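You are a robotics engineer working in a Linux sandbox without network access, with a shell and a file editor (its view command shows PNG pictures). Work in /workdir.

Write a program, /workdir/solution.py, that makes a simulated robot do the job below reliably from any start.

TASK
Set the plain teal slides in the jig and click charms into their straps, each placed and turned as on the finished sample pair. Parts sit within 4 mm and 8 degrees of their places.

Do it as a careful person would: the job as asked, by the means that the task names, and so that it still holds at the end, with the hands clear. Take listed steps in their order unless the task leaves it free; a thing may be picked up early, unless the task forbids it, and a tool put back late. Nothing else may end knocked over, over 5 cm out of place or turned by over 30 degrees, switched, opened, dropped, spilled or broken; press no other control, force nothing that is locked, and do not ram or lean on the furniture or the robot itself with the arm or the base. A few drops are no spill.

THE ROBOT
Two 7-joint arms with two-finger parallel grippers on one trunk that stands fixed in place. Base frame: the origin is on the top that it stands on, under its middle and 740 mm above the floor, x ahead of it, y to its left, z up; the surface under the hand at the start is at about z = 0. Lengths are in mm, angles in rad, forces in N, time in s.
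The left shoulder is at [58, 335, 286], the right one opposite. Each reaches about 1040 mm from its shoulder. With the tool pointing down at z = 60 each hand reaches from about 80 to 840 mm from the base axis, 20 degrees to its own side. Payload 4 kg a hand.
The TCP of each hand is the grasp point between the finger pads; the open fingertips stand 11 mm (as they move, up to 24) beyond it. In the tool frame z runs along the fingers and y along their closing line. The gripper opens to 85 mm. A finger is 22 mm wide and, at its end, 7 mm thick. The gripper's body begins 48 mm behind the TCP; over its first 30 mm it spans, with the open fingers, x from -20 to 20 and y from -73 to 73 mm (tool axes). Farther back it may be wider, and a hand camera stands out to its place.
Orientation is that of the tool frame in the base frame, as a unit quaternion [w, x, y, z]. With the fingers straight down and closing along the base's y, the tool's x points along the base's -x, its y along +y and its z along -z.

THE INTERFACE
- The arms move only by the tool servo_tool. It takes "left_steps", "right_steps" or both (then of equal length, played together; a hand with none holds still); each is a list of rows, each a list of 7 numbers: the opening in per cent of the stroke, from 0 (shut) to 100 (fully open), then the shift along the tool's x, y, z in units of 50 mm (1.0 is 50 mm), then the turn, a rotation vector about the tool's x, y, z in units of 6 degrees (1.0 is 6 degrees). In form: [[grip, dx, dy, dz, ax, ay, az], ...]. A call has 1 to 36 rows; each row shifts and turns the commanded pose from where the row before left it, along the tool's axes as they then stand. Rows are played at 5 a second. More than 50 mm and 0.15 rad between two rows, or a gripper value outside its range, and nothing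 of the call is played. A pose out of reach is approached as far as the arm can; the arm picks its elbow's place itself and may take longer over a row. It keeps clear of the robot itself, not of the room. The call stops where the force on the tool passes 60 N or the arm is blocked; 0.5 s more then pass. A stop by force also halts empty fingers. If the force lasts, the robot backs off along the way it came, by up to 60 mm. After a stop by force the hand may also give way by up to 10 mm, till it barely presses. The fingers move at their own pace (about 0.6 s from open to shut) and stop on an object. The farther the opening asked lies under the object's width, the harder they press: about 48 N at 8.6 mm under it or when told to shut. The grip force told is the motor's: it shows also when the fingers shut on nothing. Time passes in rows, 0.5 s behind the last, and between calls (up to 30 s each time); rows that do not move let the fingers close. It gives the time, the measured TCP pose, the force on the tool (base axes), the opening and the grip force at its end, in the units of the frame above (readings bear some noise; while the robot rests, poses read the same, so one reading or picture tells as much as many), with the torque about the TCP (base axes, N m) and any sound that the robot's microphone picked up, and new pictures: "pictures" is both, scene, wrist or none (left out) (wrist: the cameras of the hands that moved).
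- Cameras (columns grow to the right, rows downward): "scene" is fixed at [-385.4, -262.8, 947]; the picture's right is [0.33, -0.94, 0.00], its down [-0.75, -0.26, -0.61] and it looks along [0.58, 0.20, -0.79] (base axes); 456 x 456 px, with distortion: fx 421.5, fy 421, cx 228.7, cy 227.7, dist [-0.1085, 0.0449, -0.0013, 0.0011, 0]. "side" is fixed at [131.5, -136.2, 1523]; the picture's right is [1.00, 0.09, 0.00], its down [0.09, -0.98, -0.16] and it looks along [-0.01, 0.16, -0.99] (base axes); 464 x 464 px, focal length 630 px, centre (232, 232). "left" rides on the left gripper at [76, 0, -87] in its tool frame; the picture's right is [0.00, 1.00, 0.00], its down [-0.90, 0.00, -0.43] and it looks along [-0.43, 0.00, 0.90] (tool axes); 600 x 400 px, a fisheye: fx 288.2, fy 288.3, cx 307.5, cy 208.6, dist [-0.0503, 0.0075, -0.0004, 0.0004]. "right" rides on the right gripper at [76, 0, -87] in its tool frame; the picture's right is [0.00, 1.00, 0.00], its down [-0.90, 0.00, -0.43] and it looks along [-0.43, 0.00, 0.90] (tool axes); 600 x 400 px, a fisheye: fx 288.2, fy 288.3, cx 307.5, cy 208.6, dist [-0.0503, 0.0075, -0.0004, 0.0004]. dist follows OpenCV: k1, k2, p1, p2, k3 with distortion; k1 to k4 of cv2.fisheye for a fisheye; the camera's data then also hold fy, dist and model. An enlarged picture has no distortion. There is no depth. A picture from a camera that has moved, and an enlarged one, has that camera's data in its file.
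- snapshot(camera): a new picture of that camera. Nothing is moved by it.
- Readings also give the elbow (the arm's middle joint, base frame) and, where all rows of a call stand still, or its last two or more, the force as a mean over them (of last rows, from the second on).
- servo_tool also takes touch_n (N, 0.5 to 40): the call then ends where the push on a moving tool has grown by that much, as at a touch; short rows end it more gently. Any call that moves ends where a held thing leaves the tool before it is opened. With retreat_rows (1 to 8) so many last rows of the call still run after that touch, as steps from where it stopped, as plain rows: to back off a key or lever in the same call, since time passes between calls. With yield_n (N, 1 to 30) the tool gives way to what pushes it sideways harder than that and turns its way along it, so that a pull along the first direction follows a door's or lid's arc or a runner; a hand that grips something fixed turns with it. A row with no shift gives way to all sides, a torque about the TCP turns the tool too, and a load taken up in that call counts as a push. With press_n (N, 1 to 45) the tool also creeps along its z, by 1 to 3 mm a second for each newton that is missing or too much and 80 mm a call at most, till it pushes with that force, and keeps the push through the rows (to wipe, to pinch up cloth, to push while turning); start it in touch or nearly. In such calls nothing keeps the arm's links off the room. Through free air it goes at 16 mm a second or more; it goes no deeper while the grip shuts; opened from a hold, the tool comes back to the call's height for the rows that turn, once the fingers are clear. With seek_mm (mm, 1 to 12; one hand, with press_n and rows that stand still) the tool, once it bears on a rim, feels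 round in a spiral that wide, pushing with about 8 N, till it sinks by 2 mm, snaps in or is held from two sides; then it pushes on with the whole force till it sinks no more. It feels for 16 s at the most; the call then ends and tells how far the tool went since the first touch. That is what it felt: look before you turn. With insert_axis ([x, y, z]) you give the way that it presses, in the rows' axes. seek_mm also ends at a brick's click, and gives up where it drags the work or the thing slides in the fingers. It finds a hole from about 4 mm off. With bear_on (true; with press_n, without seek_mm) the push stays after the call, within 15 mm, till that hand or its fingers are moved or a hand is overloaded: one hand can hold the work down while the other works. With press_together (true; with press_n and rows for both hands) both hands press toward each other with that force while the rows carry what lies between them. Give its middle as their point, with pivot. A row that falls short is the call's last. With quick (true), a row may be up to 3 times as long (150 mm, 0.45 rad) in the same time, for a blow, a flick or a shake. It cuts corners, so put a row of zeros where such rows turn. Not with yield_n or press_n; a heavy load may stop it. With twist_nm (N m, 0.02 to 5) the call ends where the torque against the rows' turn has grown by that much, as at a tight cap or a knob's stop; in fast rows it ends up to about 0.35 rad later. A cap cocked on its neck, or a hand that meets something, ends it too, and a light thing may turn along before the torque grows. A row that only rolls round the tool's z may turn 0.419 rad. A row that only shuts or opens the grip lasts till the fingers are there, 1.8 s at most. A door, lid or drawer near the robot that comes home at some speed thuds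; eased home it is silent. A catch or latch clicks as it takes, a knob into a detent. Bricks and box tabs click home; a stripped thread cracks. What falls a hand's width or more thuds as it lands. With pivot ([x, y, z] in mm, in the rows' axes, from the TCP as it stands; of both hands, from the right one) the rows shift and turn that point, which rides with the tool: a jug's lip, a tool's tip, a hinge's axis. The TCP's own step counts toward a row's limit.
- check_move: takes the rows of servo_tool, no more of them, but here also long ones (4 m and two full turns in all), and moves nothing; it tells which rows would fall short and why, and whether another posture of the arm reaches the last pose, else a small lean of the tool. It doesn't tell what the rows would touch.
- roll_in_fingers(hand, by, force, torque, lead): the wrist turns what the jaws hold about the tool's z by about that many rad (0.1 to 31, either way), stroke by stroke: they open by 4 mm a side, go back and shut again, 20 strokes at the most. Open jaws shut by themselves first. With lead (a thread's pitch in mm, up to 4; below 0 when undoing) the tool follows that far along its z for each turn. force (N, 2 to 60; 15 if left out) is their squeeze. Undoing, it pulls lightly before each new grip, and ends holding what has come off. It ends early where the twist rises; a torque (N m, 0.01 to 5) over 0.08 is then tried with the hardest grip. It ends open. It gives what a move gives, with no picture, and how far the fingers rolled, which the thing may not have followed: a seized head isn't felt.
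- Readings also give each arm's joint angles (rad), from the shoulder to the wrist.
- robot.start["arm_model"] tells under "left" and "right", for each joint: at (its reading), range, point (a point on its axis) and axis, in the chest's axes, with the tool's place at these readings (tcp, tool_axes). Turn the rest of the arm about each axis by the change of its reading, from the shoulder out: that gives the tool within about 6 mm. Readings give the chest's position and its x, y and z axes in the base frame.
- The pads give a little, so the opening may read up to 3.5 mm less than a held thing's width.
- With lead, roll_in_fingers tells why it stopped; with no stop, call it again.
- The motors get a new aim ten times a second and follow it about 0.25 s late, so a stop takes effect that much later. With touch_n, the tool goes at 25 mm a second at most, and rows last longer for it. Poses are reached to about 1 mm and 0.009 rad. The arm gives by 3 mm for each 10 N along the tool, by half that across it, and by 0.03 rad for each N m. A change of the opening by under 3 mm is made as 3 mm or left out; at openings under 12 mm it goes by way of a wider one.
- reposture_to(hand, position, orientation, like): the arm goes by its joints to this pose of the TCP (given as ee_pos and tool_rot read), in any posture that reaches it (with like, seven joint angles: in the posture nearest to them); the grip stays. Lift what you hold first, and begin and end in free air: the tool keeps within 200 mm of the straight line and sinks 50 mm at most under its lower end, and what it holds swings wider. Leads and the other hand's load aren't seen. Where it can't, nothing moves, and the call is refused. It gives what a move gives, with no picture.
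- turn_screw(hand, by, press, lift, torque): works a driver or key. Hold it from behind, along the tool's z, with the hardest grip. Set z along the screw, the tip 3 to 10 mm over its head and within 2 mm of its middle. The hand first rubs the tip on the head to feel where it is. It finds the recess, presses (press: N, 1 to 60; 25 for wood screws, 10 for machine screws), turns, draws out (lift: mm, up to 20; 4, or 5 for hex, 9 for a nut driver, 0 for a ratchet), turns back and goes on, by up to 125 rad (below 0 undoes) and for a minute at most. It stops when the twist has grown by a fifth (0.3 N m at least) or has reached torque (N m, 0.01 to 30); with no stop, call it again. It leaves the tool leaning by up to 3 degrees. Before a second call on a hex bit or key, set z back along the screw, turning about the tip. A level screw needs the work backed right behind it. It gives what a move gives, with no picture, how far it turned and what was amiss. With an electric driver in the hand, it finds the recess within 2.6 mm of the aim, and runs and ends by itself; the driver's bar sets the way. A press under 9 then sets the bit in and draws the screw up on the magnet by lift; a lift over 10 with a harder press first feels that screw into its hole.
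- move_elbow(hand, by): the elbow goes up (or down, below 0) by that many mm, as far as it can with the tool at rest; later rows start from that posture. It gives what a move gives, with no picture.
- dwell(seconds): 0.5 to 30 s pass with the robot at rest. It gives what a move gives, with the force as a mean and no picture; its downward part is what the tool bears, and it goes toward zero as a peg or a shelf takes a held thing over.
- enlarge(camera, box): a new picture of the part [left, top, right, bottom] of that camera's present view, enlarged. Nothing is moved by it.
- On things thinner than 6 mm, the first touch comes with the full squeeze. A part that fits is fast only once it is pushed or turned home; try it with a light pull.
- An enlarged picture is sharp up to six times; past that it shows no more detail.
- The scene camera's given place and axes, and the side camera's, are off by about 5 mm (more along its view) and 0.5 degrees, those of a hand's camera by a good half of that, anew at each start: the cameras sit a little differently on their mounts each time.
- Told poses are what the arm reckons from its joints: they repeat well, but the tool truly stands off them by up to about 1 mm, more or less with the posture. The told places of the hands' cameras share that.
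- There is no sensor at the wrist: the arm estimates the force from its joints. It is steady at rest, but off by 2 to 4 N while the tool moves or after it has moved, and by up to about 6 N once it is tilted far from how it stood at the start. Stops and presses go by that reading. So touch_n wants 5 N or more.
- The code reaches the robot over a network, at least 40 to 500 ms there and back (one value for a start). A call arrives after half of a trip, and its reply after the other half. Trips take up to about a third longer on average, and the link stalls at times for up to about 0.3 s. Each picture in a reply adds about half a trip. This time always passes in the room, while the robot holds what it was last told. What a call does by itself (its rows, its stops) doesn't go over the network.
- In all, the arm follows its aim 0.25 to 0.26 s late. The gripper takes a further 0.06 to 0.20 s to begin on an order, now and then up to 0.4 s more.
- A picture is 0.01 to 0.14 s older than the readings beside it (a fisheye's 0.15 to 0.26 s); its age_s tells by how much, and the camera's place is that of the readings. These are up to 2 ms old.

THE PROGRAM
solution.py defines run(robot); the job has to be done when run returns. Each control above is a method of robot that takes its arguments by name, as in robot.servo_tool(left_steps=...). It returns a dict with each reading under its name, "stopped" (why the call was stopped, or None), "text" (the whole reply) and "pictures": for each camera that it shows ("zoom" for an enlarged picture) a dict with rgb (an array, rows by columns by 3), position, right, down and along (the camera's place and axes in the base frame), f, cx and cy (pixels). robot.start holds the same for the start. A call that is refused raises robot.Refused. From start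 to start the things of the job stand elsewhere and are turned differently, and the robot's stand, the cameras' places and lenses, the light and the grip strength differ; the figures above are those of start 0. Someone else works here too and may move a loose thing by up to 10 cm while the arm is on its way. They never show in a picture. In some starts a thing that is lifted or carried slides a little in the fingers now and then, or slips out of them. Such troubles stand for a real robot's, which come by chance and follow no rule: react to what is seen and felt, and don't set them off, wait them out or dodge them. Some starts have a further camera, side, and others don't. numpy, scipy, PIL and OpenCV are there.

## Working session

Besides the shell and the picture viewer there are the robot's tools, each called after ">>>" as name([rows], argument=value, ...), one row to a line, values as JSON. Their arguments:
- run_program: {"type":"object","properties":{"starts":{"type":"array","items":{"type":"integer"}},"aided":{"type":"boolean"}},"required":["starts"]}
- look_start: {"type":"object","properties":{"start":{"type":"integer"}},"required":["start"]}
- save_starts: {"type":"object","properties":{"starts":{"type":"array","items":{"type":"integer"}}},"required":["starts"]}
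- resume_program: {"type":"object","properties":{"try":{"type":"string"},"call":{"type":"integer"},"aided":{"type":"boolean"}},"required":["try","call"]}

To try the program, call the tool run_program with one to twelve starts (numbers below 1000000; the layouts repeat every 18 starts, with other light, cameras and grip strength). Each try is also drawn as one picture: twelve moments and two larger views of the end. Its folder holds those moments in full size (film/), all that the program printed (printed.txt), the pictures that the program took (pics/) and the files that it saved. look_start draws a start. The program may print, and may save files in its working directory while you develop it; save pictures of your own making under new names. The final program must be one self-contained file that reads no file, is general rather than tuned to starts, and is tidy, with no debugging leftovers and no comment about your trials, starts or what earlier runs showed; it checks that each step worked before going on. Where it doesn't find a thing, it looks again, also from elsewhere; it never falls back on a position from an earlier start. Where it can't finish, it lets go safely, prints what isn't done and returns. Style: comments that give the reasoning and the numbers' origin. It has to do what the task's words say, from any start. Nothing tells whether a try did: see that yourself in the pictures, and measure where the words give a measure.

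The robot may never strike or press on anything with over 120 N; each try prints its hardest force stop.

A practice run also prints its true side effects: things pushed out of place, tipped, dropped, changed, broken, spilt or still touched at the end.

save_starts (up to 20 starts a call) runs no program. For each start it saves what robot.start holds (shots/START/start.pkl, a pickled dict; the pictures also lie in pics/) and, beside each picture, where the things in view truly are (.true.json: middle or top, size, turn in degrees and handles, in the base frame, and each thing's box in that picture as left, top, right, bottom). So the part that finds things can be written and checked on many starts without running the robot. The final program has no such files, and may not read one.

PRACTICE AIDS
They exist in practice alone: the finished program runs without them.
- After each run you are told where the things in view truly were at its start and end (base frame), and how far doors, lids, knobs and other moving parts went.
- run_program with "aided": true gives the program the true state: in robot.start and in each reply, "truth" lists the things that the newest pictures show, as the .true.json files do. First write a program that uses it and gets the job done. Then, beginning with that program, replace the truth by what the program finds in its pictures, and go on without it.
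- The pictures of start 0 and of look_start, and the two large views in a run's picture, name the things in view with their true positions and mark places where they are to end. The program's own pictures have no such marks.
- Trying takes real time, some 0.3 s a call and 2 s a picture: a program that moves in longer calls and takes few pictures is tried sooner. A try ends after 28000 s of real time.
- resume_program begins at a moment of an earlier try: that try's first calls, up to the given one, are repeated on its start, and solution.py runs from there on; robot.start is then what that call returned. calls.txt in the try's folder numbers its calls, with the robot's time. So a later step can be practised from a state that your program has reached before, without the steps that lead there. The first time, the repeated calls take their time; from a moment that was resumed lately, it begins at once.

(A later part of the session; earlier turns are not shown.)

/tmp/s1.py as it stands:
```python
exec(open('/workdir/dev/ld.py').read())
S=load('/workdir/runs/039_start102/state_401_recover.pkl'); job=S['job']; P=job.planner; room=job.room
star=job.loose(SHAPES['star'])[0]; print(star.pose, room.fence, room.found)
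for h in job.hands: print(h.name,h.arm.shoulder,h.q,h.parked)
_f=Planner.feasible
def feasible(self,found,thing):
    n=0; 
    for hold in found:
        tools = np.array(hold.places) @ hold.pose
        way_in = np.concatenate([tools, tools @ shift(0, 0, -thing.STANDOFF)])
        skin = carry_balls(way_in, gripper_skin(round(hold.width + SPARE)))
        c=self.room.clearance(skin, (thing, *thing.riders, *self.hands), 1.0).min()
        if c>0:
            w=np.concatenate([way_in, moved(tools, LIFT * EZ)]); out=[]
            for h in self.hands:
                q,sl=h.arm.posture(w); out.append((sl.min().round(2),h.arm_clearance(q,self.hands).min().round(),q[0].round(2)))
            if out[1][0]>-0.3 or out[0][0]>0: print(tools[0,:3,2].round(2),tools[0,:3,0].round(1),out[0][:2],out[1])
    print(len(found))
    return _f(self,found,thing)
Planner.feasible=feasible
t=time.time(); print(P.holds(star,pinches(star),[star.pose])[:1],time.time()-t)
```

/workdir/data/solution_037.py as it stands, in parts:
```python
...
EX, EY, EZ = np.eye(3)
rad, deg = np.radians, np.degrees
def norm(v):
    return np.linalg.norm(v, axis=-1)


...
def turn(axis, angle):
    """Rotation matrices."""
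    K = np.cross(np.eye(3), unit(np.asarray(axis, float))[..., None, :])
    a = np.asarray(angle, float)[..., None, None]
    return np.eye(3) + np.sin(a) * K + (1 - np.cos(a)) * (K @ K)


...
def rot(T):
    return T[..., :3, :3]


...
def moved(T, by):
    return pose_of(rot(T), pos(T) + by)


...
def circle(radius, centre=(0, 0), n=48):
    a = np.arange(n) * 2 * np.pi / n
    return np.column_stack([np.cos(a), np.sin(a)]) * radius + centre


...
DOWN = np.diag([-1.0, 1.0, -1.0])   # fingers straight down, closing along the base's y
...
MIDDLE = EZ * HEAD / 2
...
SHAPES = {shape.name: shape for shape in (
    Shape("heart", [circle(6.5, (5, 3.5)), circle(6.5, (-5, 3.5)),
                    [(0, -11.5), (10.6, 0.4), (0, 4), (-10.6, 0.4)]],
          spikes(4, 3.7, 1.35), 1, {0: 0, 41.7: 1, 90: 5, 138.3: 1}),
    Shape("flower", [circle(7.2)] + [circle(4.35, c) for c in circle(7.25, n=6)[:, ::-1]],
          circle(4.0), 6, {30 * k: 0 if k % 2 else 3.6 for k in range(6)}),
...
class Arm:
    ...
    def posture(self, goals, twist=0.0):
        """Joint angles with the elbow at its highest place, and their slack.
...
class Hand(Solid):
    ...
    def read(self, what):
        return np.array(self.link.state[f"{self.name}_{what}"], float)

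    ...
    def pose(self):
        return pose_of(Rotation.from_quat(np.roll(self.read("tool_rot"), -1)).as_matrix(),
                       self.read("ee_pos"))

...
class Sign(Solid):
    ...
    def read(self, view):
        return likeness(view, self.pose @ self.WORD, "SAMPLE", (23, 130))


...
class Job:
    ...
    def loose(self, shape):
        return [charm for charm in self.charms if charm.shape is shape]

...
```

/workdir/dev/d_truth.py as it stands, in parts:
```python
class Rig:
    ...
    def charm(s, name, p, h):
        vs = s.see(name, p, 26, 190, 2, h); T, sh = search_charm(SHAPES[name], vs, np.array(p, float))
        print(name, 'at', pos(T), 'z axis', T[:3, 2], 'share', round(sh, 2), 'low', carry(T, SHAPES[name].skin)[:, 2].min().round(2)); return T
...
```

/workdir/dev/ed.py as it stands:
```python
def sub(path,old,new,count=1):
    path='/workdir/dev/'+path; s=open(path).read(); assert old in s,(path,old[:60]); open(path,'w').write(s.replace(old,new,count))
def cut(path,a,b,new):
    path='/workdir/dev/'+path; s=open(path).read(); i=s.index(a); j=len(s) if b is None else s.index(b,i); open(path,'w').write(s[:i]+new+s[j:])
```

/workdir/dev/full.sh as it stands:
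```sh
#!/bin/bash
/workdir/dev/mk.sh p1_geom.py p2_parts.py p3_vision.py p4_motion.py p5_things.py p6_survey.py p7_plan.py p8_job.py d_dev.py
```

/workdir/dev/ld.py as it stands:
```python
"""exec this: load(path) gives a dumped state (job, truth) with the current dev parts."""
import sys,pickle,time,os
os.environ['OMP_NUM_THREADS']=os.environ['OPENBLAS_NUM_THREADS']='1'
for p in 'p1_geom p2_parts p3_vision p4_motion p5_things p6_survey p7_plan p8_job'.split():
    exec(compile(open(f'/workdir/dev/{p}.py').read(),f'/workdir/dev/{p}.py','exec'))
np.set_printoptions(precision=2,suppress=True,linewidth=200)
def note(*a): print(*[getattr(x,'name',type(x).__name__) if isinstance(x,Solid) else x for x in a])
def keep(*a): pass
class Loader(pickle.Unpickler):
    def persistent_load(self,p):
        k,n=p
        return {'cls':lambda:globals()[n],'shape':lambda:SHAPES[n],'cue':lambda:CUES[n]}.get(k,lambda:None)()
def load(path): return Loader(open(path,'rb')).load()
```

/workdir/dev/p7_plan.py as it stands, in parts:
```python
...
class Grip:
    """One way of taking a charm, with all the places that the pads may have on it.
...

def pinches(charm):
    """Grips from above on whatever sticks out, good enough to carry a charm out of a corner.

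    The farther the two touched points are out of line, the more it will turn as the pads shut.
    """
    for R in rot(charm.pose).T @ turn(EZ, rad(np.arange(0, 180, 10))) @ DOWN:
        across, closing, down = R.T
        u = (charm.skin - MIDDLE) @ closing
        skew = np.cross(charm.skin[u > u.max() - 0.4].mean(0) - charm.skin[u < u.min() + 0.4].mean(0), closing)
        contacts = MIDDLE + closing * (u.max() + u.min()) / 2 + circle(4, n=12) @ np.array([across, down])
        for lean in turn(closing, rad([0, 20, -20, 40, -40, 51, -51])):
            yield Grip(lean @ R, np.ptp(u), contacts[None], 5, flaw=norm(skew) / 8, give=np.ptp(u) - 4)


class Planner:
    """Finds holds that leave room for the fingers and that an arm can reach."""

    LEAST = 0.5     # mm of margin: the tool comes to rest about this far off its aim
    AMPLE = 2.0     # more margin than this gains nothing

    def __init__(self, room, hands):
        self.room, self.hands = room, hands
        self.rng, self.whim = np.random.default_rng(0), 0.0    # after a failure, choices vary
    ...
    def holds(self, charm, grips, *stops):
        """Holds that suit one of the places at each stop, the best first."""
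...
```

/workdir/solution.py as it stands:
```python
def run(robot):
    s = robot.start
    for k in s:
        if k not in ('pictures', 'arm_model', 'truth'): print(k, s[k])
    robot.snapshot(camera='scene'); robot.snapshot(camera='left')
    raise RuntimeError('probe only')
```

```bash
cd /workdir; sed -n 250,272p dev/p8_job.py; python /tmp/s1.py 2>&1 | tail -60; cat dev/sim.py; cat dev/sims.sh
```

```text
                hand.travel(tools[0])
                return spot, tools
        raise NoWay(f"there is no free place for the {hand.load.name}")

    def set_down(self, hand):
        """Lays what a hand holds on another part of the table; failing that, where it is."""
        thing = hand.load
        attitude = turn(EZ, yaw_of(thing.pose)) if isinstance(thing, Slide) else rot(thing.pose)
        skin = thing.skin @ attitude.T
        with suppress(NoWay):
            self.carry_aside(hand, pose_of(attitude[None], (20 - skin[:, 2].min()) * EZ), norm(skin[:, :2]).max())
        hand.feel_to(moved(hand.pose, -EZ * (carry(thing.pose, thing.skin)[:, 2].min() + 1)))
        self.release(hand)
        self.forget(thing)

    # ---- the slides

    def pocket(self, side):
        """Where a slide should be.  The arm gives as it presses, which drags the slide away from
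        the robot by about 0.3 mm a charm; so it starts that much nearer."""
        return moved(self.jig.pocket(side), -0.3 * (len(HOLES) - len(self.filled[side])) * EX)

    def misfit(self, slide):
[[   0.97   -0.24    0.01   53.97]
 [   0.24    0.97   -0.02 -435.4 ]
 [  -0.      0.02    1.      8.12]
 [   0.      0.      0.      1.  ]] [[-300.   -592.4 ]
 [ 703.41  480.  ]] [[ -57.77 -552.76]
 [ 703.41  277.  ]]
left [ 59.87 329.89 285.8 ] [ 0.97  0.7  -0.18  1.12 -0.59  1.16  1.11] False
right [  59.73 -330.11  285.8 ] [-0.03  0.25 -0.06  0.6   0.03  1.8  -0.01] True
[ 0.64  0.   -0.77] [-0.8 -0.  -0.6] (np.float64(-1.0), np.float64(-76.0)) (np.float64(-0.02), np.float64(16.0), array([-2.69,  0.83,  0.  ,  2.55, -0.63,  0.5 ,  0.21]))
[ 0.64  0.   -0.77] [0.8 0.  0.6] (np.float64(-1.0), np.float64(-104.0)) (np.float64(-0.04), np.float64(16.0), array([-2.69,  0.83,  0.  ,  2.55, -0.63,  0.5 , -2.93]))
[-0.78 -0.   -0.63] [-0.6 -0.   0.8] (np.float64(-1.0), np.float64(-327.0)) (np.float64(-0.03), np.float64(16.0), array([-0.41,  0.97,  0.  ,  2.43,  0.52,  0.66,  2.98]))
[ 0.78  0.   -0.63] [0.6 0.  0.8] (np.float64(-1.0), np.float64(-465.0)) (np.float64(-0.05), np.float64(-19.0), array([-2.76,  0.96,  0.  ,  2.4 , -0.47,  0.7 , -3.02]))
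[ 0.63  0.11 -0.77] [-0.8 -0.1 -0.6] (np.float64(-1.0), np.float64(-587.0)) (np.float64(0.03), np.float64(16.0), array([-2.56,  0.81,  0.  ,  2.5 , -0.52,  0.55,  0.13]))
[ 0.63  0.11 -0.77] [0.8 0.1 0.6] (np.float64(-1.0), np.float64(-618.0)) (np.float64(-0.08), np.float64(16.0), array([-2.56,  0.81,  0.  ,  2.5 , -0.52,  0.55, -3.01]))
[ 0.77  0.13 -0.63] [0.6 0.1 0.8] (np.float64(-1.0), np.float64(-56.0)) (np.float64(-0.08), np.float64(4.0), array([-2.61,  0.95,  0.  ,  2.35, -0.41,  0.74, -3.06]))
[ 0.32  0.12 -0.94] [-0.9 -0.3 -0.3] (np.float64(-1.0), np.float64(-214.0)) (np.float64(-0.2), np.float64(8.0), array([-2.24,  0.62,  0.  ,  2.73, -1.12,  0.2 ,  0.58]))
[ 0.32  0.12 -0.94] [0.9 0.3 0.3] (np.float64(-1.0), np.float64(-230.0)) (np.float64(-0.2), np.float64(9.0), array([-2.24,  0.63,  0.  ,  2.73, -1.12,  0.2 , -2.56]))
[ 0.6   0.22 -0.77] [-0.7 -0.3 -0.6] (np.float64(-1.0), np.float64(-152.0)) (np.float64(0.08), np.float64(3.0), array([-2.43,  0.81,  0.  ,  2.45, -0.43,  0.59,  0.08]))
[ 0.6   0.22 -0.77] [0.7 0.3 0.6] (np.float64(-1.0), np.float64(-535.0)) (np.float64(-0.08), np.float64(3.0), array([-2.43,  0.81,  0.  ,  2.45, -0.43,  0.59, -3.06]))
[ 0.73  0.27 -0.63] [0.6 0.2 0.8] (np.float64(-1.0), np.float64(-241.0)) (np.float64(-0.08), np.float64(-8.0), array([-2.48,  0.94,  0.  ,  2.3 , -0.35,  0.79, -3.09]))
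[ 0.3   0.17 -0.94] [-0.8 -0.5 -0.3] (np.float64(-1.0), np.float64(-208.0)) (np.float64(-0.16), np.float64(-2.0), array([-2.14,  0.61,  0.  ,  2.69, -0.83,  0.22,  0.36]))
[ 0.3   0.17 -0.94] [0.8 0.5 0.3] (np.float64(-1.0), np.float64(-287.0)) (np.float64(-0.16), np.float64(-2.0), array([-2.14,  0.61,  0.  ,  2.69, -0.83,  0.22, -2.78]))
[ 0.56  0.32 -0.77] [-0.7 -0.4 -0.6] (np.float64(-1.0), np.float64(-387.0)) (np.float64(0.12), np.float64(-23.0), array([-2.3 ,  0.8 ,  0.  ,  2.41, -0.35,  0.63,  0.04]))
[ 0.56  0.32 -0.77] [0.7 0.4 0.6] (np.float64(-1.0), np.float64(-447.0)) (np.float64(-0.07), np.float64(-23.0), array([-2.3 ,  0.8 ,  0.  ,  2.41, -0.35,  0.63, -3.1 ]))
[ 0.67  0.39 -0.63] [0.5 0.3 0.8] (np.float64(-1.0), np.float64(-351.0)) (np.float64(-0.08), np.float64(-41.0), array([-2.34,  0.94,  0.  ,  2.26, -0.29,  0.84, -3.12]))
[ 0.26  0.22 -0.94] [-0.7 -0.6 -0.3] (np.float64(-1.0), np.float64(-109.0)) (np.float64(-0.13), np.float64(-11.0), array([-2.05,  0.61,  0.  ,  2.66, -0.61,  0.23,  0.22]))
[ 0.26  0.22 -0.94] [0.7 0.6 0.3] (np.float64(-1.0), np.float64(-53.0)) (np.float64(-0.13), np.float64(-11.0), array([-2.05,  0.61,  0.  ,  2.66, -0.61,  0.23, -2.92]))
[ 0.49  0.41 -0.77] [0.6 0.5 0.6] (np.float64(-1.0), np.float64(-451.0)) (np.float64(-0.07), np.float64(-46.0), array([-2.18,  0.8 ,  0.  ,  2.38, -0.28,  0.66, -3.12]))
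[ 0.22  0.26 -0.94] [-0.6 -0.7 -0.3] (np.float64(-1.0), np.float64(-77.0)) (np.float64(-0.11), np.float64(-19.0), array([-1.96,  0.6 ,  0.  ,  2.64, -0.44,  0.25,  0.13]))
[ 0.22  0.26 -0.94] [0.6 0.7 0.3] (np.float64(-1.0), np.float64(-76.0)) (np.float64(-0.11), np.float64(-19.0), array([-1.96,  0.6 ,  0.  ,  2.64, -0.44,  0.25, -3.01]))
[ 0.17  0.3  -0.94] [-0.5 -0.8 -0.3] (np.float64(-1.0), np.float64(-312.0)) (np.float64(-0.09), np.float64(-25.0), array([-1.87,  0.6 ,  0.  ,  2.63, -0.3 ,  0.27,  0.08]))
[ 0.06  0.34 -0.94] [-0.2 -0.9 -0.3] (np.float64(-1.0), np.float64(-91.0)) (np.float64(-0.08), np.float64(-33.0), array([-1.69,  0.6 ,  0.  ,  2.61, -0.06,  0.28,  0.02]))
[ 0.    0.34 -0.94] [-0.  -0.9 -0.3] (np.float64(-1.0), np.float64(-605.0)) (np.float64(-0.08), np.float64(-35.0), array([-1.61,  0.6 ,  0.  ,  2.61,  0.04,  0.28, -0.  ]))
[-0.06  0.34 -0.94] [ 0.2 -0.9 -0.3] (np.float64(-1.0), np.float64(-221.0)) (np.float64(-0.08), np.float64(-35.0), array([-1.51,  0.6 ,  0.  ,  2.61,  0.14,  0.28, -0.02]))
[-0.12  0.32 -0.94] [ 0.3 -0.9 -0.3] (np.float64(-1.0), np.float64(-264.0)) (np.float64(-0.09), np.float64(-33.0), array([-1.42,  0.6 ,  0.  ,  2.62,  0.25,  0.27, -0.05]))
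[-0.17  0.3  -0.94] [ 0.5 -0.8 -0.3] (np.float64(-1.0), np.float64(-584.0)) (np.float64(-0.11), np.float64(-29.0), array([-1.33,  0.6 ,  0.  ,  2.64,  0.38,  0.26, -0.1 ]))
[-0.17  0.3  -0.94] [-0.5  0.8  0.3] (np.float64(-1.0), np.float64(-585.0)) (np.float64(-0.11), np.float64(-29.0), array([-1.33,  0.6 ,  0.  ,  2.64,  0.38,  0.26,  3.04]))
[-0.22  0.26 -0.94] [ 0.6 -0.7 -0.3] (np.float64(-1.0), np.float64(-131.0)) (np.float64(-0.13), np.float64(-24.0), array([-1.24,  0.61,  0.  ,  2.66,  0.54,  0.24, -0.18]))
[-0.22  0.26 -0.94] [-0.6  0.7  0.3] (np.float64(-1.0), np.float64(-126.0)) (np.float64(-0.13), np.float64(-24.0), array([-1.24,  0.61,  0.  ,  2.66,  0.54,  0.24,  2.96]))
[-0.26  0.22 -0.94] [ 0.7 -0.6 -0.3] (np.float64(-1.0), np.float64(-378.0)) (np.float64(-0.15), np.float64(-19.0), array([-1.15,  0.61,  0.  ,  2.68,  0.74,  0.22, -0.3 ]))
[-0.26  0.22 -0.94] [-0.7  0.6  0.3] (np.float64(-1.0), np.float64(-404.0)) (np.float64(-0.15), np.float64(-19.0), array([-1.15,  0.61,  0.  ,  2.68,  0.74,  0.22,  2.84]))
[-0.49  0.41 -0.77] [-0.6  0.5  0.6] (np.float64(-1.0), np.float64(-246.0)) (np.float64(-0.07), np.float64(-53.0), array([-1.  ,  0.8 ,  0.  ,  2.4 ,  0.33,  0.64,  3.11]))
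[-0.3   0.17 -0.94] [ 0.8 -0.5 -0.3] (np.float64(-1.0), np.float64(-258.0)) (np.float64(-0.18), np.float64(-12.0), array([-1.06,  0.62,  0.  ,  2.71,  1.  ,  0.21, -0.48]))
[-0.3   0.17 -0.94] [-0.8  0.5  0.3] (np.float64(-1.0), np.float64(-311.0)) (np.float64(-0.18), np.float64(-12.0), array([-1.06,  0.62,  0.  ,  2.71,  1.  ,  0.21,  2.67]))
[-0.56  0.32 -0.77] [ 0.7 -0.4 -0.6] (np.float64(-1.0), np.float64(-378.0)) (np.float64(0.09), np.float64(-32.0), array([-0.88,  0.8 ,  0.  ,  2.43,  0.41,  0.61, -0.06]))
[-0.56  0.32 -0.77] [-0.7  0.4  0.6] (np.float64(-1.0), np.float64(-381.0)) (np.float64(-0.08), np.float64(-32.0), array([-0.88,  0.8 ,  0.  ,  2.43,  0.41,  0.61,  3.08]))
[-0.67  0.39 -0.63] [-0.5  0.3  0.8] (np.float64(-1.0), np.float64(-338.0)) (np.float64(-0.09), np.float64(-49.0), array([-0.83,  0.94,  0.  ,  2.28,  0.33,  0.81,  3.11]))
[-0.32  0.12 -0.94] [ 0.9 -0.3 -0.3] (np.float64(-1.0), np.float64(-547.0)) (np.float64(-0.21), np.float64(-4.0), array([-0.97,  0.63,  0.  ,  2.74,  1.33,  0.21, -0.72]))
[-0.32  0.12 -0.94] [-0.9  0.3  0.3] (np.float64(-1.0), np.float64(-130.0)) (np.float64(-0.21), np.float64(-4.0), array([-0.98,  0.63,  0.  ,  2.74,  1.33,  0.21,  2.42]))
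[-0.6   0.22 -0.77] [ 0.7 -0.3 -0.6] (np.float64(-1.0), np.float64(-173.0)) (np.float64(0.05), np.float64(-7.0), array([-0.76,  0.81,  0.  ,  2.48,  0.49,  0.57, -0.1 ]))
[-0.6   0.22 -0.77] [-0.7  0.3  0.6] (np.float64(-1.0), np.float64(-81.0)) (np.float64(-0.08), np.float64(-7.0), array([-0.76,  0.81,  0.  ,  2.48,  0.49,  0.57,  3.04]))
[-0.73  0.27 -0.63] [-0.6  0.2  0.8] (np.float64(-1.0), np.float64(-575.0)) (np.float64(-0.09), np.float64(-17.0), array([-0.7 ,  0.95,  0.  ,  2.33,  0.4 ,  0.76,  3.08]))
[-0.63  0.11 -0.77] [ 0.8 -0.1 -0.6] (np.float64(-1.0), np.float64(-269.0)) (np.float64(0.0), np.float64(16.0), array([-0.62,  0.82,  0.  ,  2.52,  0.59,  0.52, -0.18]))
[-0.63  0.11 -0.77] [-0.8  0.1  0.6] (np.float64(-1.0), np.float64(-232.0)) (np.float64(-0.06), np.float64(16.0), array([-0.62,  0.82,  0.  ,  2.52,  0.59,  0.52,  2.97]))
[-0.77  0.13 -0.63] [-0.6  0.1  0.8] (np.float64(-1.0), np.float64(-282.0)) (np.float64(-0.07), np.float64(16.0), array([-0.56,  0.95,  0.  ,  2.37,  0.45,  0.72,  3.04]))
252
[] 2.388643503189087
"""python dev/sim.py layout [seed] [slip]: the job's planning against a kinematic stand-in, with the truth for vision."""
import sys,pickle,time,os,traceback
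os.environ['OMP_NUM_THREADS']=os.environ['OPENBLAS_NUM_THREADS']='1'
for p in 'p1_geom p2_parts p3_vision p4_motion p5_things p6_survey p7_plan p8_job'.split():
    exec(compile(open(f'/workdir/dev/{p}.py').read(),f'/workdir/dev/{p}.py','exec'))
from scipy.spatial import ConvexHull
np.set_printoptions(precision=2,suppress=True,linewidth=200)
TRUTH=pickle.load(open('/workdir/data/truth.pkl','rb'))
QUIET=False
def note(*a):
    if not QUIET: print('%4d %5.0f'%(SIM.calls,SIM.clock),*[getattr(x,'name',type(x).__name__) if isinstance(x,Solid) else x for x in [round(float(y),2) if isinstance(y,float) else y for y in a]],flush=True)
def keep(*a): pass
@lru_cache(None)
def rests(name):
    sh=SHAPES[name]; P=np.vstack([sh.skin]+[at_height(sh.rim,z) for z in(0,HEAD)]); h=ConvexHull(P); com=np.r_[sh.rim.mean(0),3.9]; out=[]
    for eq,tri in zip(h.equations,h.simplices):
        n=eq[:3]; foot=com-n*(n@com+eq[3]); A=np.vstack([P[tri].T,np.ones(3)]); w=np.linalg.lstsq(A,np.r_[foot,1],rcond=None)[0]
        if w.min()>-0.02 and not any(n@m>0.995 for m,_ in out): out.append((n,-eq[3]))
    return out
def rest_pose(name,xy,rng,tilt=None,yaw=None,mid=None):
    R_=rests(name); sh=SHAPES[name]; opts=[]
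    for n,d in R_:
        R=turn(np.cross(n,-EZ)+1e-9*EX,np.arccos(np.clip(-n[2],-1,1)))
        c=rng.random()*(60 if tilt is None else 1)+(d*4 if tilt is None else abs(deg(np.arccos(np.clip(R[2,2],-1,1)))-tilt)+3*abs(d+R[2,2]*0.85-mid))
        opts.append((c,R,d))
    _,R,d=min(opts,key=lambda o:o[0])
    a=rng.uniform(0,6.28) if yaw is None or np.hypot(R[0,0],R[1,0])<0.3 else rad(yaw)-np.arctan2(R[1,0],R[0,0])
    return pose_of(turn(EZ,a)@R,(*xy,d))
class Sim:
    class Refused(Exception): pass
    def __init__(s,k,seed=0,slip=0):
        s.start=pickle.load(open(f'/workdir/shots/{k}/start.pkl','rb')); s.rng=np.random.default_rng(seed); s.slip=slip; st=s.start
        chest=pose_of(Rotation.from_matrix(np.transpose(st["chest axes"])).as_matrix(),st["chest position"])
        s.arm={h:Arm(st['arm_model'][h],chest) for h in('left','right')}
        for h in s.arm: s.arm[h].low,s.arm[h].high=np.transpose(st['arm_model'][h]['range'])
        pass; s.q={h:np.array(st[f'{h}_joint angles']) for h in s.arm}
        s.aim={h:s.tool(h) for h in s.arm}; s.gap={h:85. for h in s.arm}; s.width={h:0 for h in s.arm}; s.clock=0; s.calls=0; s.t={}
        T=TRUTH[k]; by=lambda w:[t for t in T if w in t['name']]
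        J=(np.array(by('charm rack')[0]['centre'])-(5,-205,7)) if by('charm rack') else np.array(by('finished left')[0]['centre'])-(265,53,38) if by('finished left') else np.array(by('sample sign')[0]['centre'])-(274,-220,46)
        s.J=J; P=pose_of(p=J); s.things={'jig':[Jig(P)],'rack':[Rack(P@shift(5,-205,0))],'sign':[Sign(P@flat_pose(270,-220,0,0))],'slide':[]}
        s.things['rack'][0].taken=norm(Rack.HOLES[:,None,:2]-[(50,25),(100,-25)]).min(1)<1
        for side,w in((1,'left'),(-1,'right')):
            t=by(f'plain teal {w}')[0]; a=Slide(flat_pose(*t['centre'][:2],0,rad(t['yaw']+90)),side); pass
            b=Slide(P@shift(265,53*side,0),side); b.finished=True; s.things['slide']+=[a,b]
        for n in SHAPES:
            s.things[n]=[]
            for t in by(n):
                for i in range(200):
                    p=rest_pose(n,t['centre'][:2],s.rng,t['tilt'] if i<100 else None,t['yaw'] if seed==0 and i==0 else None,t['centre'][2])
                    if t['tilt']<8 and t['centre'][2]>12: p=moved(p,EZ*(14-p[2,3]))
                    if t['tilt']<8 or min(b.distance_to(carry(p,SHAPES[n].skin)).min() for b in(s.things['jig'][0],s.things['rack'][0]))>-1.5: break
                s.things[n].append(Charm(SHAPES[n],p))
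        s.start.update(s.reply())
    def tool(s,h): return s.arm[h].forward(s.q[h][None])[0][0]
    def reply(s,text='',stopped=None):
        s.calls+=1; r=dict(text=text,stopped=stopped,clock=s.clock)
        if s.clock>4000: raise RuntimeError('time')
        for h in s.arm:
            T=s.tool(h); r.update({f'{h}_ee_pos':pos(T),f'{h}_tool_rot':np.roll(Rotation.from_matrix(rot(T)).as_quat(),1),f'{h}_joint angles':s.q[h].copy(),f'{h}_finger_gap':s.gap[h],f'{h}_force':np.zeros(3),f'{h}_gripper_force':48*(s.width[h]>0)})
        return r
    def spend(s,what,t): s.clock+=t; s.t[what]=s.t.get(what,0)+t
    def snapshot(s,camera): return dict(pictures=pickle.load(open('/workdir/shots/%d/start.pkl'%K,'rb'))['pictures'],text='')
    def check_move(s,**k): s.spend('check',.3); return s.reply()
    def servo_tool(s,touch_n=None,press_n=None,**k):
        (h,rows),=[(n[:-6],np.array(v)) for n,v in k.items() if n.endswith('_steps')]; a=s.arm[h]; s.spend('servo',.8)
        assert len(rows)<=36 and norm(rows[:,1:4]).max()<=1.0001 and rad(6)*norm(rows[:,4:]).max()<=0.1501,rows
        hand=next(x for x in JOB.hands if x.name==h)
        for r in rows:
            s.aim[h]=s.aim[h]@pose_of(from_rotvec(rad(6)*r[4:]),50*r[1:4]); q=s.q[h]
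            for _ in range(3): q=np.clip(a.settle(q[None],s.aim[h][None],2)[0][0],a.low,a.high)
            s.spend('servo',max(.2,np.abs(q-s.q[h]).max()/1.0)); s.q[h]=q
            if r[0]*.85>s.width[h]+1: s.width[h]=0
            s.gap[h]=max(r[0]*.85,s.width[h])
            if hand.load and s.width[h] and norm(r[1:4])>.3 and s.rng.random()<s.slip:
                hand.load.drop=pos(s.aim[h]).copy(); s.width[h]=0; s.gap[h]=r[0]*.85; s.aim[h]=s.tool(h); note('SLIP')
                return s.reply(stopped=f'stopped in row 3 ({h} hand): the held thing left the tool')
        if norm(pos(s.tool(h))-pos(s.aim[h]))>3: s.aim[h]=s.tool(h); note('SIM: fell short',h,s.q[h])
        return s.reply('heard: snap' if press_n and press_n>25 else '')
    def move_elbow(s,hand,by):
        a,q,T=s.arm[hand],s.q[hand],s.tool(hand)[None]; z=lambda q:a.joints(q[None])[0,1,2]; z0=z(q)
        for _ in range(300):
            _,ax,pt=a.forward(q[None]); Jm=np.concatenate([np.cross(ax,pos(T)[:,None]-pt)/300,ax],2)[0]; n=np.linalg.svd(Jm.T)[2][-1]*.03
            c=[a.settle((q+sg*n)[None],T,2)[0][0] for sg in(1,-1)]; c=max(c,key=lambda c:z(c)*np.sign(by))
            if (z(c)-z(q))*np.sign(by)<0.01 or abs(z(c)-z0)>abs(by) or np.minimum(c-a.low,a.high-c).min()<0.02: break
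            q=c
        s.spend('elbow',1+np.abs(q-s.q[hand]).max()/.4); s.q[hand]=q; return s.reply()
    def reposture_to(s,hand,position,orientation,like):
        T=pose_of(Rotation.from_quat(np.roll(orientation,-1)).as_matrix(),position); q=s.arm[hand].settle(np.array([like]),T[None],8)[0][0]
        s.spend('reposture',1+np.abs(q-s.q[hand]).max()/.33); s.q[hand]=q; s.aim[hand]=T; return s.reply()
# ---- truth for vision
class Blind:
    def __init__(s,eye,point,radius): s.eye,s.point,s.radius=eye,point,radius
    def hsv(s,P):
        ok=(norm(P-s.point)<s.radius)&~((P[...,1]<SIM.J[1]-440)&(P[...,0]>SIM.J[0]-130)); return 0*ok,0*ok,1.*ok
Hand.look=lambda self,point,radius:(SIM.spend('look',.4),Blind(pos(self.pose@self.mount),point,radius))[1]
Hand.calibrate=lambda self:True
def _find(self,name,confirm,near):
    c=[t for t in SIM.things[name] if t not in self.room.solids]
    if not c: raise Missing(name)
    t=min(c,key=lambda t:norm(pos(t.pose)-near))
    if name in SHAPES: self.look(pos(t.pose),32,225,2)
    else:
        r=max(140,norm(np.array(CUES[name].size))/2+25); self.look(pos(t.pose),r,2.2*r)
    if name in('jig','rack'): self.bases.append(t)
    return self.room.add(t)
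Survey.find=_find
def _read(self,sample):
    self.look(carry(sample.pose,HOLES).mean(0),46,200,2); names={1:'flower fish heart star',-1:'fish heart star flower'}[sample.side].split()
    for n,h in zip(names,HOLES): self.room.add(Charm(SHAPES[n],sample.pose@flat_pose(*(h+MAT*EZ),-np.pi/2)))
    return [(SHAPES[n],flat_pose(*h,-np.pi/2)) for n,h in zip(names,HOLES)]
Survey.read_sample=_read
Job.refit=lambda self,*a,**k:True
Job.find_tilt=lambda *a:None
Job.check=lambda self,side:(self.survey.look(carry(self.slides[side].pose,HOLES).mean(0),46,200,2),[])[1]
def fit_pose(edges,views,pose,*a,**k): return pose,1.0
_take=Job.take
def take(self,hold,thing,*a,**k):
    so=hold.hand.set_opening
    def set_opening(o):
        if o<hold.width-1: SIM.width[hold.hand.name]=hold.width if thing in self.charms else 48
        so(o)
    hold.hand.set_opening=set_opening
    try: return _take(self,hold,thing,*a,**k)
    finally: del hold.hand.set_opening
Job.take=take
_forget=Job.forget
def forget(self,thing):
    held=thing in self.charms; _forget(self,thing); T=thing.pose
    if held and (hasattr(thing,'drop') or T[2,3]<40):
        for i in range(100):
            p=rest_pose(thing.shape.name,T[:2,3]+SIM.rng.normal(size=2)*(3+i/2+10*hasattr(thing,'drop')),SIM.rng); sk=carry(p,thing.skin)
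            if self.room.distance(sk,self.hands).min()>0: break
            if hasattr(thing,'drop') and self.room.distance(sk,(*self.hands,self.rack)).min()>0 and self.rack.distance_to(sk).max()<0.1: p=moved(p,14*EZ); break
        thing.pose=p
    elif not held and T[2,3]>12: thing.pose=flat_pose(*T[:2,3],0,yaw_of(T))
    thing.__dict__.pop('drop',0)
Job.forget=forget
_init=Job.__init__
def init(self,robot):
    global JOB; JOB=self; _init(self,robot)
Job.__init__=init
_leg=Hand.leg
def leg(self,goal):
    r=_leg(self,goal)
    if r is None:
        posture=self.arm.posture(goal[None],self.q[4]/2)[0][0]
        SIM.fails=getattr(SIM,'fails',0)+1
        print('NOWAY',self.name,'q',self.q,'to',posture,pos(self.aim).round(),pos(goal).round(),'clear',self.clearance(np.array([self.aim,goal])),self.arm_clearance(np.array([self.q,posture])))
        for path in islice(self.routes(goal,posture),8):
            qs=self.arm.follow(self.q,path); n=len(self.foresee(path)); why='limit'
            if n<len(qs)-1:
                b=self.arm.links(qs[n+1][None])[0]; d=[((s.distance_to(b[:,:3],200.)-b[:,3]).min().round(),type(s).__name__,pos(getattr(s,'pose',np.eye(4))).round()) for s in self.room.solids if s not in(self,*self.stand,self.load)]
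                why=min(d,key=lambda x:x[0]),self.arm_clearance(qs[n+1][None])
            print('    ',n,len(path),round(pos(path)[:,2].max()),qs[n],why)
        if SIM.fails>int(os.environ.get('MAXFAIL',12)): raise RuntimeError('too many')
    return r
Hand.leg=leg
_travel=Hand.travel
def travel(self,goal):
    try: return _travel(self,goal)
    except Trouble as t:
        if "can't reach" in str(t): q,sl=self.arm.posture(goal[None]); print('SIM unreachable',self.name,pos(goal),goal[:3,2],q[0],sl,self.arm_clearance(q),[h.parked for h in JOB.hands])
        raise
Hand.travel=travel
def play(k,seed=0,slip=0):
    global SIM,K; K=k; SIM=Sim(k,seed,slip); t=time.process_time()
    try: run(SIM)
    except Exception: traceback.print_exc(file=sys.stdout)
    print(f'#### layout {k} seed {seed}: clock {SIM.clock:.0f} calls {SIM.calls} cpu {time.process_time()-t:.0f}',{a:round(b) for a,b in SIM.t.items()},flush=True)
if __name__=='__main__':
    play(int(sys.argv[1]),int(sys.argv[2]) if len(sys.argv)>2 else 0,float(sys.argv[3]) if len(sys.argv)>3 else 0)
#!/bin/bash
# dev/sims.sh tag seed slip layouts...
t=$1; s=$2; p=$3; shift 3; mkdir -p /tmp/sim
echo "$@" | tr ' ' '\n' | xargs -P 2 -I{} sh -c "python /workdir/dev/sim.py {} $s $p > /tmp/sim/${t}_{}.txt 2>&1"
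for k in "$@"; do grep -h "NOWAY\|Setback\|SIM\|Not done\|Error\|####\|relocate" /tmp/sim/${t}_$k.txt | cut -c1-220 | uniq -c | sed 's/^ *1 //'; done
```

```bash
cd /workdir; cat dev/p0_doc.py dev/p2_parts.py; cat dev/fake.py | head -220
```

```text
"""Sets the plain slides in the jig and clicks charms into their straps as on the sample pair.

1. The hand cameras are calibrated on their own finger pads.  They then find the jig, the slides,
   the rack, the sign and the loose charms, and read from the sample which charm goes where.
2. Each plain slide is lifted into its pocket; a look has to find it in the middle.
3. Each charm is taken by its head, stood in its hole and pressed with the shut fingertips until
   it is heard to snap.  One that lies on its face or side is taken by the peg and handed over, or
   is turned by way of the rack.
4. At the end the slides' places and their charms are compared with the sample once more.

Every step is checked by a picture, the fingers' gap, a touch or a sound.  After a mishap the
hands are emptied, the thing is looked for again, and the step is planned anew.
"""

# ---------------------------------------------------------------------------------------------
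# The gripper and the parts.  Sizes are from the robot's description, or were measured on
# enlarged pictures from the hand cameras.
# ---------------------------------------------------------------------------------------------

STROKE = 85.0       # the gripper's widest opening
SPARE = 7.0         # the fingers open this much wider than what they take
PAD_HALF = 11.0     # half a finger's width
DOWN = np.diag([-1.0, 1.0, -1.0])   # fingers straight down, closing along the base's y


def fingertip(gap):
    """How far the tips stand beyond the TCP: they swing on 57.5 mm links, from 11 to 24.5 mm."""
    return np.sqrt(57.5 ** 2 - (gap / 2 - 5.5) ** 2) - 33


def gripper_boxes(gap):
    """The hand as boxes (low corner, high corner) in the tool frame; the first four are thin."""
    h, tip = gap / 2, fingertip(gap)
    finger = [((-PAD_HALF, h, tip - 37.5), (PAD_HALF, h + 7.5, tip)),     # pad
              ((-7.5, h + 6, tip - 40), (7.5, h + 13.5, tip - 6)),        # its backing
              ((-15, h + 1, tip - 60), (15, h + 33, tip - 39)),           # knuckle
              ((-20, min(h, 10), -92), (20, max(66, h + 33), -55))]       # links
    both = [box for (a, b) in finger
            for box in ((a, b), ((a[0], -b[1], a[2]), (b[0], -a[1], b[2])))]
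    return np.array(both + [((-20, -42, -102), (20, 42, -48)),            # palm
                            ((-56, -17, -123), (-30, 17, -84)),           # connector
                            ((35, -15, -125), (98, 15, -83)),             # camera
                            ((30, -45, -170), (76, 45, -134))])           # wrist module


def box_skin(low, high, step):
    axes = [np.linspace(a, b, int(np.ceil((b - a) / step)) + 1) for a, b in zip(low, high)]
    points = grid(*axes)
    return points[box_distance(points, low, high) > -1e-6]


@lru_cache(maxsize=None)
def gripper_skin(gap):
    """Rows [x, y, z, margin] on the hand: the fingers need little room, the rest gets more."""
    boxes = gripper_boxes(gap)
    fingers = np.vstack([box_skin(*box, 5.5) for box in boxes[:4]])
    body = np.vstack([box_skin(*box, 17) for box in boxes[4:]]
                     + [at_height(circle(38, n=14), z) for z in range(-102, -230, -25)])
    return np.vstack([at_height(fingers, 0), at_height(body, 4)])


def pad_edges(gap):
    """The edges of both pads that a hand's own camera sees sharply, in the tool frame."""
    h, tip, x = gap / 2, fingertip(gap), PAD_HALF
    lines = np.array([[(x, h + 1.54, tip - 36), (x, h + 1.54, tip - 6)],      # light strip, inside
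                      [(x, h + 6.57, tip - 36), (x, h + 6.57, tip - 14)],     # and outside
                      [(x, h + 2, tip - 37.5), (x, h + 6, tip - 37.5)],       # its rear end
                      [(x - 1, h + 1, tip - 1.94), (x - 1, h + 6, tip - 1.94)],   # rounded tip
                      [(-x, h, tip - 34), (-x, h, tip - 6)]])                 # far edge
    return edges_of([*lines, *(lines * (1, -1, 1))], 0.7, closed=False)


def spikes(n, outer, inner):
    """A star's outline, with one point up."""
    return circle(1, n=2 * n)[:, ::-1] * np.tile([outer, inner], n)[:, None]


HEAD = 9.0          # thickness of a charm's head
PEG = 8.0           # length of the peg under it
PEG_RADIUS = 3.0    # it tapers to 1.8 mm over its last 2 mm
EMBLEM = 0.7        # the emblem stands this far out of the face
MIDDLE = EZ * HEAD / 2


def sphere(n):
    """Evenly spread directions."""
    z, angle = np.linspace(-1, 1, 2 * n + 1)[1::2], np.arange(n) * np.pi * (3 - 5 ** 0.5)
    return at_height(np.column_stack([np.cos(angle), np.sin(angle)]) * np.sqrt(1 - z * z)[:, None], z)


SIGHTS = sphere(200)


class Outline:
    """A flat figure made of polygons, with a table of the signed distance from its border."""

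    def __init__(self, pieces, half, scale, rounding=0.0):
        self.half, self.scale = half, scale     # the table's reach in mm, and its cells per mm
        cells = np.zeros((2 * half * scale + 1,) * 2, np.uint8)
        for piece in pieces:
            corners = np.round((np.array(piece) + half) * scale * 16).astype(np.int32)
            cv2.fillPoly(cells, [corners], 1, shift=4)
        if rounding:
            disc = cv2.getStructuringElement(cv2.MORPH_ELLIPSE, (2 * round(rounding * scale) + 1,) * 2)
            cells = cv2.morphologyEx(cells, cv2.MORPH_OPEN, disc)
        inside, outside = (cv2.distanceTransform(c, cv2.DIST_L2, 0) for c in (cells, 1 - cells))
        self.table = (outside - inside) / scale

    def border(self, level=0.0):
        """The line at that distance from the border, counter-clockwise."""
        inside = (self.table < level).astype(np.uint8)
        contour = cv2.findContours(inside, cv2.RETR_EXTERNAL, cv2.CHAIN_APPROX_NONE)[0][0]
        return gaussian_filter1d(contour[::-1, 0] / self.scale - self.half, 2, 0, mode="wrap")

    def distance(self, xy):
        near = np.clip(xy, -self.half, self.half)
        cell = np.round((near + self.half) * self.scale).astype(int)
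        return self.table[cell[..., 1], cell[..., 0]] + norm(xy - near)


class Shape:
    """A kind of charm.  Its frame: origin where the peg meets the head, z out of the face."""

    def __init__(self, name, pieces, emblem, symmetry, grips, rounding=0.0):
        self.name, self.symmetry, self.grips = name, symmetry, grips
        self.figure = Outline(pieces, 16, 20, rounding)
        self.outline = self.figure.border()
        self.rim, heading = along(self.outline, 0.2)
        heading = unit(np.roll(self.rim, -1, 0) - np.roll(self.rim, 1, 0))
        self.outward = heading[:, ::-1] * (1, -1)
        self.bend = np.arccos(np.clip(np.sum(np.roll(heading, 2, 0) * np.roll(heading, -2, 0), 1),
                                      -1, 1))
        self.corners = (self.bend > 0.9) & (self.bend == maximum_filter1d(self.bend, 9, mode="wrap"))
        self.emblem = np.array(emblem)
        self.fixed_edges = np.vstack([
            edges_of([at_height(self.outline, z) for z in (0, HEAD)], 1.0),
            edges_of([at_height(self.emblem, HEAD + EMBLEM), at_height(circle(1.8), -PEG),
                      at_height(circle(PEG_RADIUS), 0)], 1.0)])
        self.skin = np.vstack([at_height(self.rim[::8], z) for z in (0, HEAD / 2, HEAD)]
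                              + [at_height(circle(r, n=8), z)
                                 for r, z in ((1.8, -PEG), (PEG_RADIUS, 2 - PEG), (PEG_RADIUS, -3))]
                              + [at_height(self.emblem[::4], HEAD + EMBLEM)])

    def distance(self, points):
        """Signed distance (roughly) of points in the charm's frame from the charm."""
        xy, z = points[..., :2], points[..., 2]
        head = np.maximum(self.figure.distance(xy), np.abs(z - HEAD / 2) - HEAD / 2)
        radius = np.interp(z, (-PEG, 2 - PEG), (1.8, PEG_RADIUS))
        return np.minimum(head, np.maximum(norm(xy) - radius, np.abs(z + PEG / 2 - 1) - PEG / 2 - 1))

    def face(self, scale):
        """Points on the face: its outline, shrunk."""
        return at_height(scale * self.rim[::8], HEAD)

    def edges_from(self, eye):
        """Creases and outlines that can be seen from a point given in the charm's frame."""
        facing = np.sum(self.outward * (eye[:2] - self.rim), 1) > 0
        upright = self.corners | ((facing != np.roll(facing, 1)) & (self.bend < 0.9))
        upright &= ~np.roll(upright, 1) & ~np.roll(upright, 2)
        walls = [(*xy, z, 0, 0, 1) for xy in self.rim[upright] for z in np.arange(1, HEAD)]
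        side = np.cross(unit(eye * (1, 1, 0) + 1e-6), EZ)
        peg = edges_of([[s * 1.8 - PEG * EZ, s * PEG_RADIUS + (2 - PEG) * EZ, s * PEG_RADIUS]
                        for s in (side, -side)], 1.0, closed=False)
        e = np.vstack([self.fixed_edges, peg, np.reshape(walls, (-1, 6))])
        sight = unit(eye - e[:, :3])
        steps = np.array([0.5, 1, 1.7, 2.5, 3.5, 5, 6.5, 8, 10, 12, 14, 17, 20])
        clear = self.distance(e[:, None, :3] + sight[:, None] * steps[:, None]).min(1) > -0.17
        return e[clear & (norm(np.cross(sight, e[:, 3:])) > 0.3)]

    @cached_property
    def looks(self):
        """For each line of sight, 80 of the edges that it shows, about the head's middle."""
        seen = [self.edges_from(200 * sight) for sight in SIGHTS]
        picks = [e[np.linspace(0, len(e) - 1, 80).astype(int)] for e in seen]
        return np.array(picks) - np.r_[MIDDLE, 0, 0, 0]

    @cached_property
    def attitudes(self):
        """All ways in which it can be turned, 15 degrees apart."""
        leans = np.array([turn(np.cross(EZ, sight), np.arccos(sight[2])) for sight in SIGHTS])
        spins = np.linspace(0, 2 * np.pi / self.symmetry, -(-24 // self.symmetry), endpoint=False)
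        return (leans[:, None] @ turn(EZ, spins)).reshape(-1, 3, 3)

    def edges(self, view, pose):
        return self.edges_from(carry(inv(pose), view.eye[None])[0])


# Last come the closing lines (degrees from the charm's x) on which flat pads hold a head
# squarely, each with half the distance between the points that a pad touches there.  Where that
# is 0 the head is held between two bulges, which is less sure.
SHAPES = {shape.name: shape for shape in (
    Shape("heart", [circle(6.5, (5, 3.5)), circle(6.5, (-5, 3.5)),
                    [(0, -11.5), (10.6, 0.4), (0, 4), (-10.6, 0.4)]],
          spikes(4, 3.7, 1.35), 1, {0: 0, 41.7: 1, 90: 5, 138.3: 1}),
    Shape("flower", [circle(7.2)] + [circle(4.35, c) for c in circle(7.25, n=6)[:, ::-1]],
          circle(4.0), 6, {30 * k: 0 if k % 2 else 3.6 for k in range(6)}),
    Shape("star", [spikes(5, 14.15, 6.98)],
          circle(3.05), 5, {18 * k: 6.8 if k % 2 else 0 for k in range(10)}, rounding=1.2),
    Shape("fish", [circle(np.array([8.95, 7.1]), (2.5, 0)), [(-11.45, 6.35), (-11.45, -6.35), (-4, 0)]],
          circle(1.9, (5.95, 1.75)), 1, {0: 1, 90: 1}))}

# A slide's frame: origin under its middle, x towards the toes.  The outline is that of the rim
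# round the jig's left pocket, as rows [x, outer side, inner side]; a sole is 8.7 mm smaller.
RIM = np.array([(-116.4, 1, -1), (-114.7, 16.5, -15.5), (-110, 26.2, -25.3), (-102.5, 33.2, -32.2),
                (-88, 39.2, -38.3), (-72, 41.4, -40.5), (-44, 41.4, -39.9), (-27, 43.7, -40.8),
                (0, 47.6, -45.3), (23, 50.2, -49.4), (50, 51.1, -51.2), (75, 47.7, -49.4),
                (90, 42, -44.6), (100, 35.2, -38.8), (110, 23.5, -27.8), (114, 14, -19), (116.2, 0, -4)])
FOOT = Outline([np.vstack([RIM[:, :2], RIM[::-1, ::2]])], 125, 4)
SOLE = -8.7
STRAP_TOP = 60.0
STRAP_ENDS = (-2.3, 68.5)
HOLES = at_height(grid((15, 51), (-15, 15)), STRAP_TOP)
HOLE_RADIUS = 3.35
exec(open('/workdir/dev/h.py').read()); lib('p5_things','p7_plan')
class Fake:
    Refused=Exception
    def __init__(s,k): s.start=pickle.load(open(f'/workdir/shots/{k}/start.pkl','rb'))
    def snapshot(s,camera): return dict(pictures=s.start['pictures'],text='')
def world(k,J):
    link=Link(Fake(k)); room=Room(); hands=[Hand(link,room,h) for h in('left','right')]; P=pose_of(p=J)
    jig=room.add(Jig(P)); rack=room.add(Rack(P@shift(5,-205,0)))
    room.add(Solid(P,(150,-115,0),(372,115,73))); room.add(Solid(P,(232,-302,0),(318,-138,93)))
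    for p in((55,-180),(105,-230)): room.add(Rod(J+(*p,0),J+(*p,24),13))
    slides={s:room.add(Slide(jig.pocket(s),s)) for s in(1,-1)}
    for c in (room.floor,room.fence): room.widen(c,np.array([J+(0,480,0)]))
    return room,hands,jig,rack,slides
```

```bash
cd /workdir; cp data/solution_037.py solution.py; cat > /tmp/e1.py <<'EOF'
exec(open('/workdir/dev/ed.py').read())
cut('p7_plan.py','def pinches(charm):','class Planner:','''def pinches(charm):
    """Grips from above on whatever sticks out, good enough to carry a charm out of a corner.

    The farther the two touched points are out of line, the more it will turn as the pads shut.
    Close to a shoulder, the joints may only allow a hand that leans far and is rolled a little.
    """
    slants = [*product((0, 20, -20, 40, -40), [0]), *product((45, -45, 51, -51), (0, 14, -14))]
    for yaw, (lean, roll) in product(range(0, 180, 10), slants):
        R = rot(charm.pose).T @ turn(EZ, rad(yaw)) @ DOWN @ turn(EY, rad(lean)) @ turn(EZ, rad(roll))
        across, closing, down = R.T
        u = (charm.skin - MIDDLE) @ closing
        skew = np.cross(charm.skin[u > u.max() - 0.4].mean(0) - charm.skin[u < u.min() + 0.4].mean(0), closing)
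        contacts = MIDDLE + closing * (u.max() + u.min()) / 2 + circle(4, n=12) @ np.array([across, down])
        yield Grip(R, np.ptp(u), contacts[None], 5, flaw=norm(skew) / 8 + abs(roll) / 20, give=np.ptp(u) - 4)


''')
EOF
python /tmp/e1.py; cat > /tmp/s2.py <<'EOF'
exec(open('/workdir/dev/ld.py').read())
S=load('/workdir/runs/039_start102/state_401_recover.pkl'); job=S['job']; P=job.planner; room=job.room
star=job.loose(SHAPES['star'])[0]; p0=star.pose.copy()
print(job.hands[1].arm.low,job.hands[1].arm.high)
for d in [(0,0),(4,0),(-4,0),(0,4),(0,-4),(0,8),(0,14)]:
    star.pose=moved(p0,np.array([*d,0.])); t=time.time(); H=P.holds(star,pinches(star),[star.pose])
    print(d,len(H),round(time.time()-t,1))
    for h in H[:3]:
        T=star.pose@h.pose; print('   ',round(h.score,2),h.hand.name,T[:3,2],T[:3,0],T[:3,1],h.hand.arm.posture(T[None]))
EOF
python /tmp/s2.py
```

```text
[-3.05  0.   -1.8   0.3  -2.2  -2.04 -3.05] [3.05 2.2  1.8  2.53 2.2  2.04 3.05]
(0, 0) 9 3.8
    -0.29 right [ 0.7   0.12 -0.71] [-0.7  -0.12 -0.71] [-0.17  0.98 -0.  ] (array([[-2.59,  0.87,  0.  ,  2.43, -0.46,  0.64,  0.1 ]]), array([0.1]))
    -1.6 right [-0.77  0.13 -0.63] [ 0.64  0.13 -0.75] [-0.02 -0.98 -0.19] (array([[-0.56,  0.94,  0.  ,  2.38,  0.45,  0.73,  0.15]]), array([0.15]))
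    -1.81 right [ 0.7   0.12 -0.71] [-0.72  0.12 -0.69] [-0.    0.99  0.17] (array([[-2.58,  0.86,  0.  ,  2.43, -0.46,  0.65, -0.15]]), array([0.1]))
(4, 0) 7 3.9
    -0.63 right [ 0.7   0.12 -0.71] [-0.7  -0.12 -0.71] [-0.17  0.98 -0.  ] (array([[-2.58,  0.88,  0.  ,  2.44, -0.47,  0.63,  0.11]]), array([0.09]))
    -1.54 right [-0.78 -0.   -0.63] [ 0.61 -0.24 -0.75] [-0.15 -0.97  0.19] (array([[-0.4 ,  0.95,  0.  ,  2.42,  0.5 ,  0.68, -0.38]]), array([0.11]))
    -1.7 right [-0.77  0.13 -0.63] [ 0.64  0.13 -0.75] [-0.02 -0.98 -0.19] (array([[-0.55,  0.94,  0.  ,  2.37,  0.44,  0.74,  0.16]]), array([0.16]))
(-4, 0) 7 3.8
    -0.2 right [ 0.7   0.12 -0.71] [-0.7  -0.12 -0.71] [-0.17  0.98 -0.  ] (array([[-2.59,  0.87,  0.  ,  2.42, -0.44,  0.65,  0.09]]), array([0.11]))
    -1.5 right [-0.77  0.13 -0.63] [ 0.64  0.13 -0.75] [-0.02 -0.98 -0.19] (array([[-0.57,  0.94,  0.  ,  2.39,  0.47,  0.72,  0.14]]), array([0.14]))
    -2.11 right [ 0.7   0.12 -0.71] [-0.63 -0.36 -0.69] [-0.34  0.93 -0.17] (array([[-2.6 ,  0.86,  0.  ,  2.42, -0.43,  0.66,  0.33]]), array([0.11]))
(0, 4) 6 4.0
    -0.75 right [ 0.7   0.12 -0.71] [-0.7  -0.12 -0.71] [-0.17  0.98 -0.  ] (array([[-2.6 ,  0.87,  0.  ,  2.43, -0.45,  0.63,  0.1 ]]), array([0.1]))
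    -1.85 right [ 0.7   0.12 -0.71] [0.63 0.36 0.69] [ 0.34 -0.93  0.17] (array([[-2.6 ,  0.86,  0.  ,  2.44, -0.44,  0.64, -2.8 ]]), array([0.09]))
    -2.05 right [ 0.7   0.12 -0.71] [-0.72  0.12 -0.69] [-0.    0.99  0.17] (array([[-2.59,  0.86,  0.  ,  2.44, -0.45,  0.64, -0.15]]), array([0.09]))
(0, -4) 9 4.0
    -0.47 right [ 0.7   0.12 -0.71] [-0.7  -0.12 -0.71] [-0.17  0.98 -0.  ] (array([[-2.57,  0.87,  0.  ,  2.42, -0.47,  0.65,  0.1 ]]), array([0.11]))
    -1.81 right [-0.77  0.13 -0.63] [-0.56  0.34  0.75] [ 0.32  0.93 -0.19] (array([[-0.56,  0.94,  0.  ,  2.37,  0.46,  0.73,  2.8 ]]), array([0.16]))
    -1.83 right [-0.77  0.13 -0.63] [ 0.56 -0.34 -0.75] [-0.32 -0.93  0.19] (array([[-0.56,  0.94,  0.  ,  2.37,  0.46,  0.73, -0.34]]), array([0.16]))
(0, 8) 4 3.9
    -0.6 right [ 0.7   0.12 -0.71] [-0.7  -0.12 -0.71] [-0.17  0.98 -0.  ] (array([[-2.61,  0.88,  0.  ,  2.44, -0.44,  0.62,  0.11]]), array([0.09]))
    -2.0 right [-0.77  0.13 -0.63] [-0.56  0.34  0.75] [ 0.32  0.93 -0.19] (array([[-0.53,  0.94,  0.  ,  2.39,  0.43,  0.71,  2.8 ]]), array([0.14]))
    -2.18 right [ 0.7   0.12 -0.71] [-0.72  0.12 -0.69] [-0.    0.99  0.17] (array([[-2.6 ,  0.86,  0.  ,  2.44, -0.44,  0.63, -0.14]]), array([0.09]))
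(0, 14) 1 3.8
    -1.89 right [ 0.66  0.24 -0.71] [0.56 0.46 0.69] [ 0.49 -0.85  0.17] (array([[-2.49,  0.86,  0.  ,  2.41, -0.35,  0.66, -2.83]]), array([0.12]))
```

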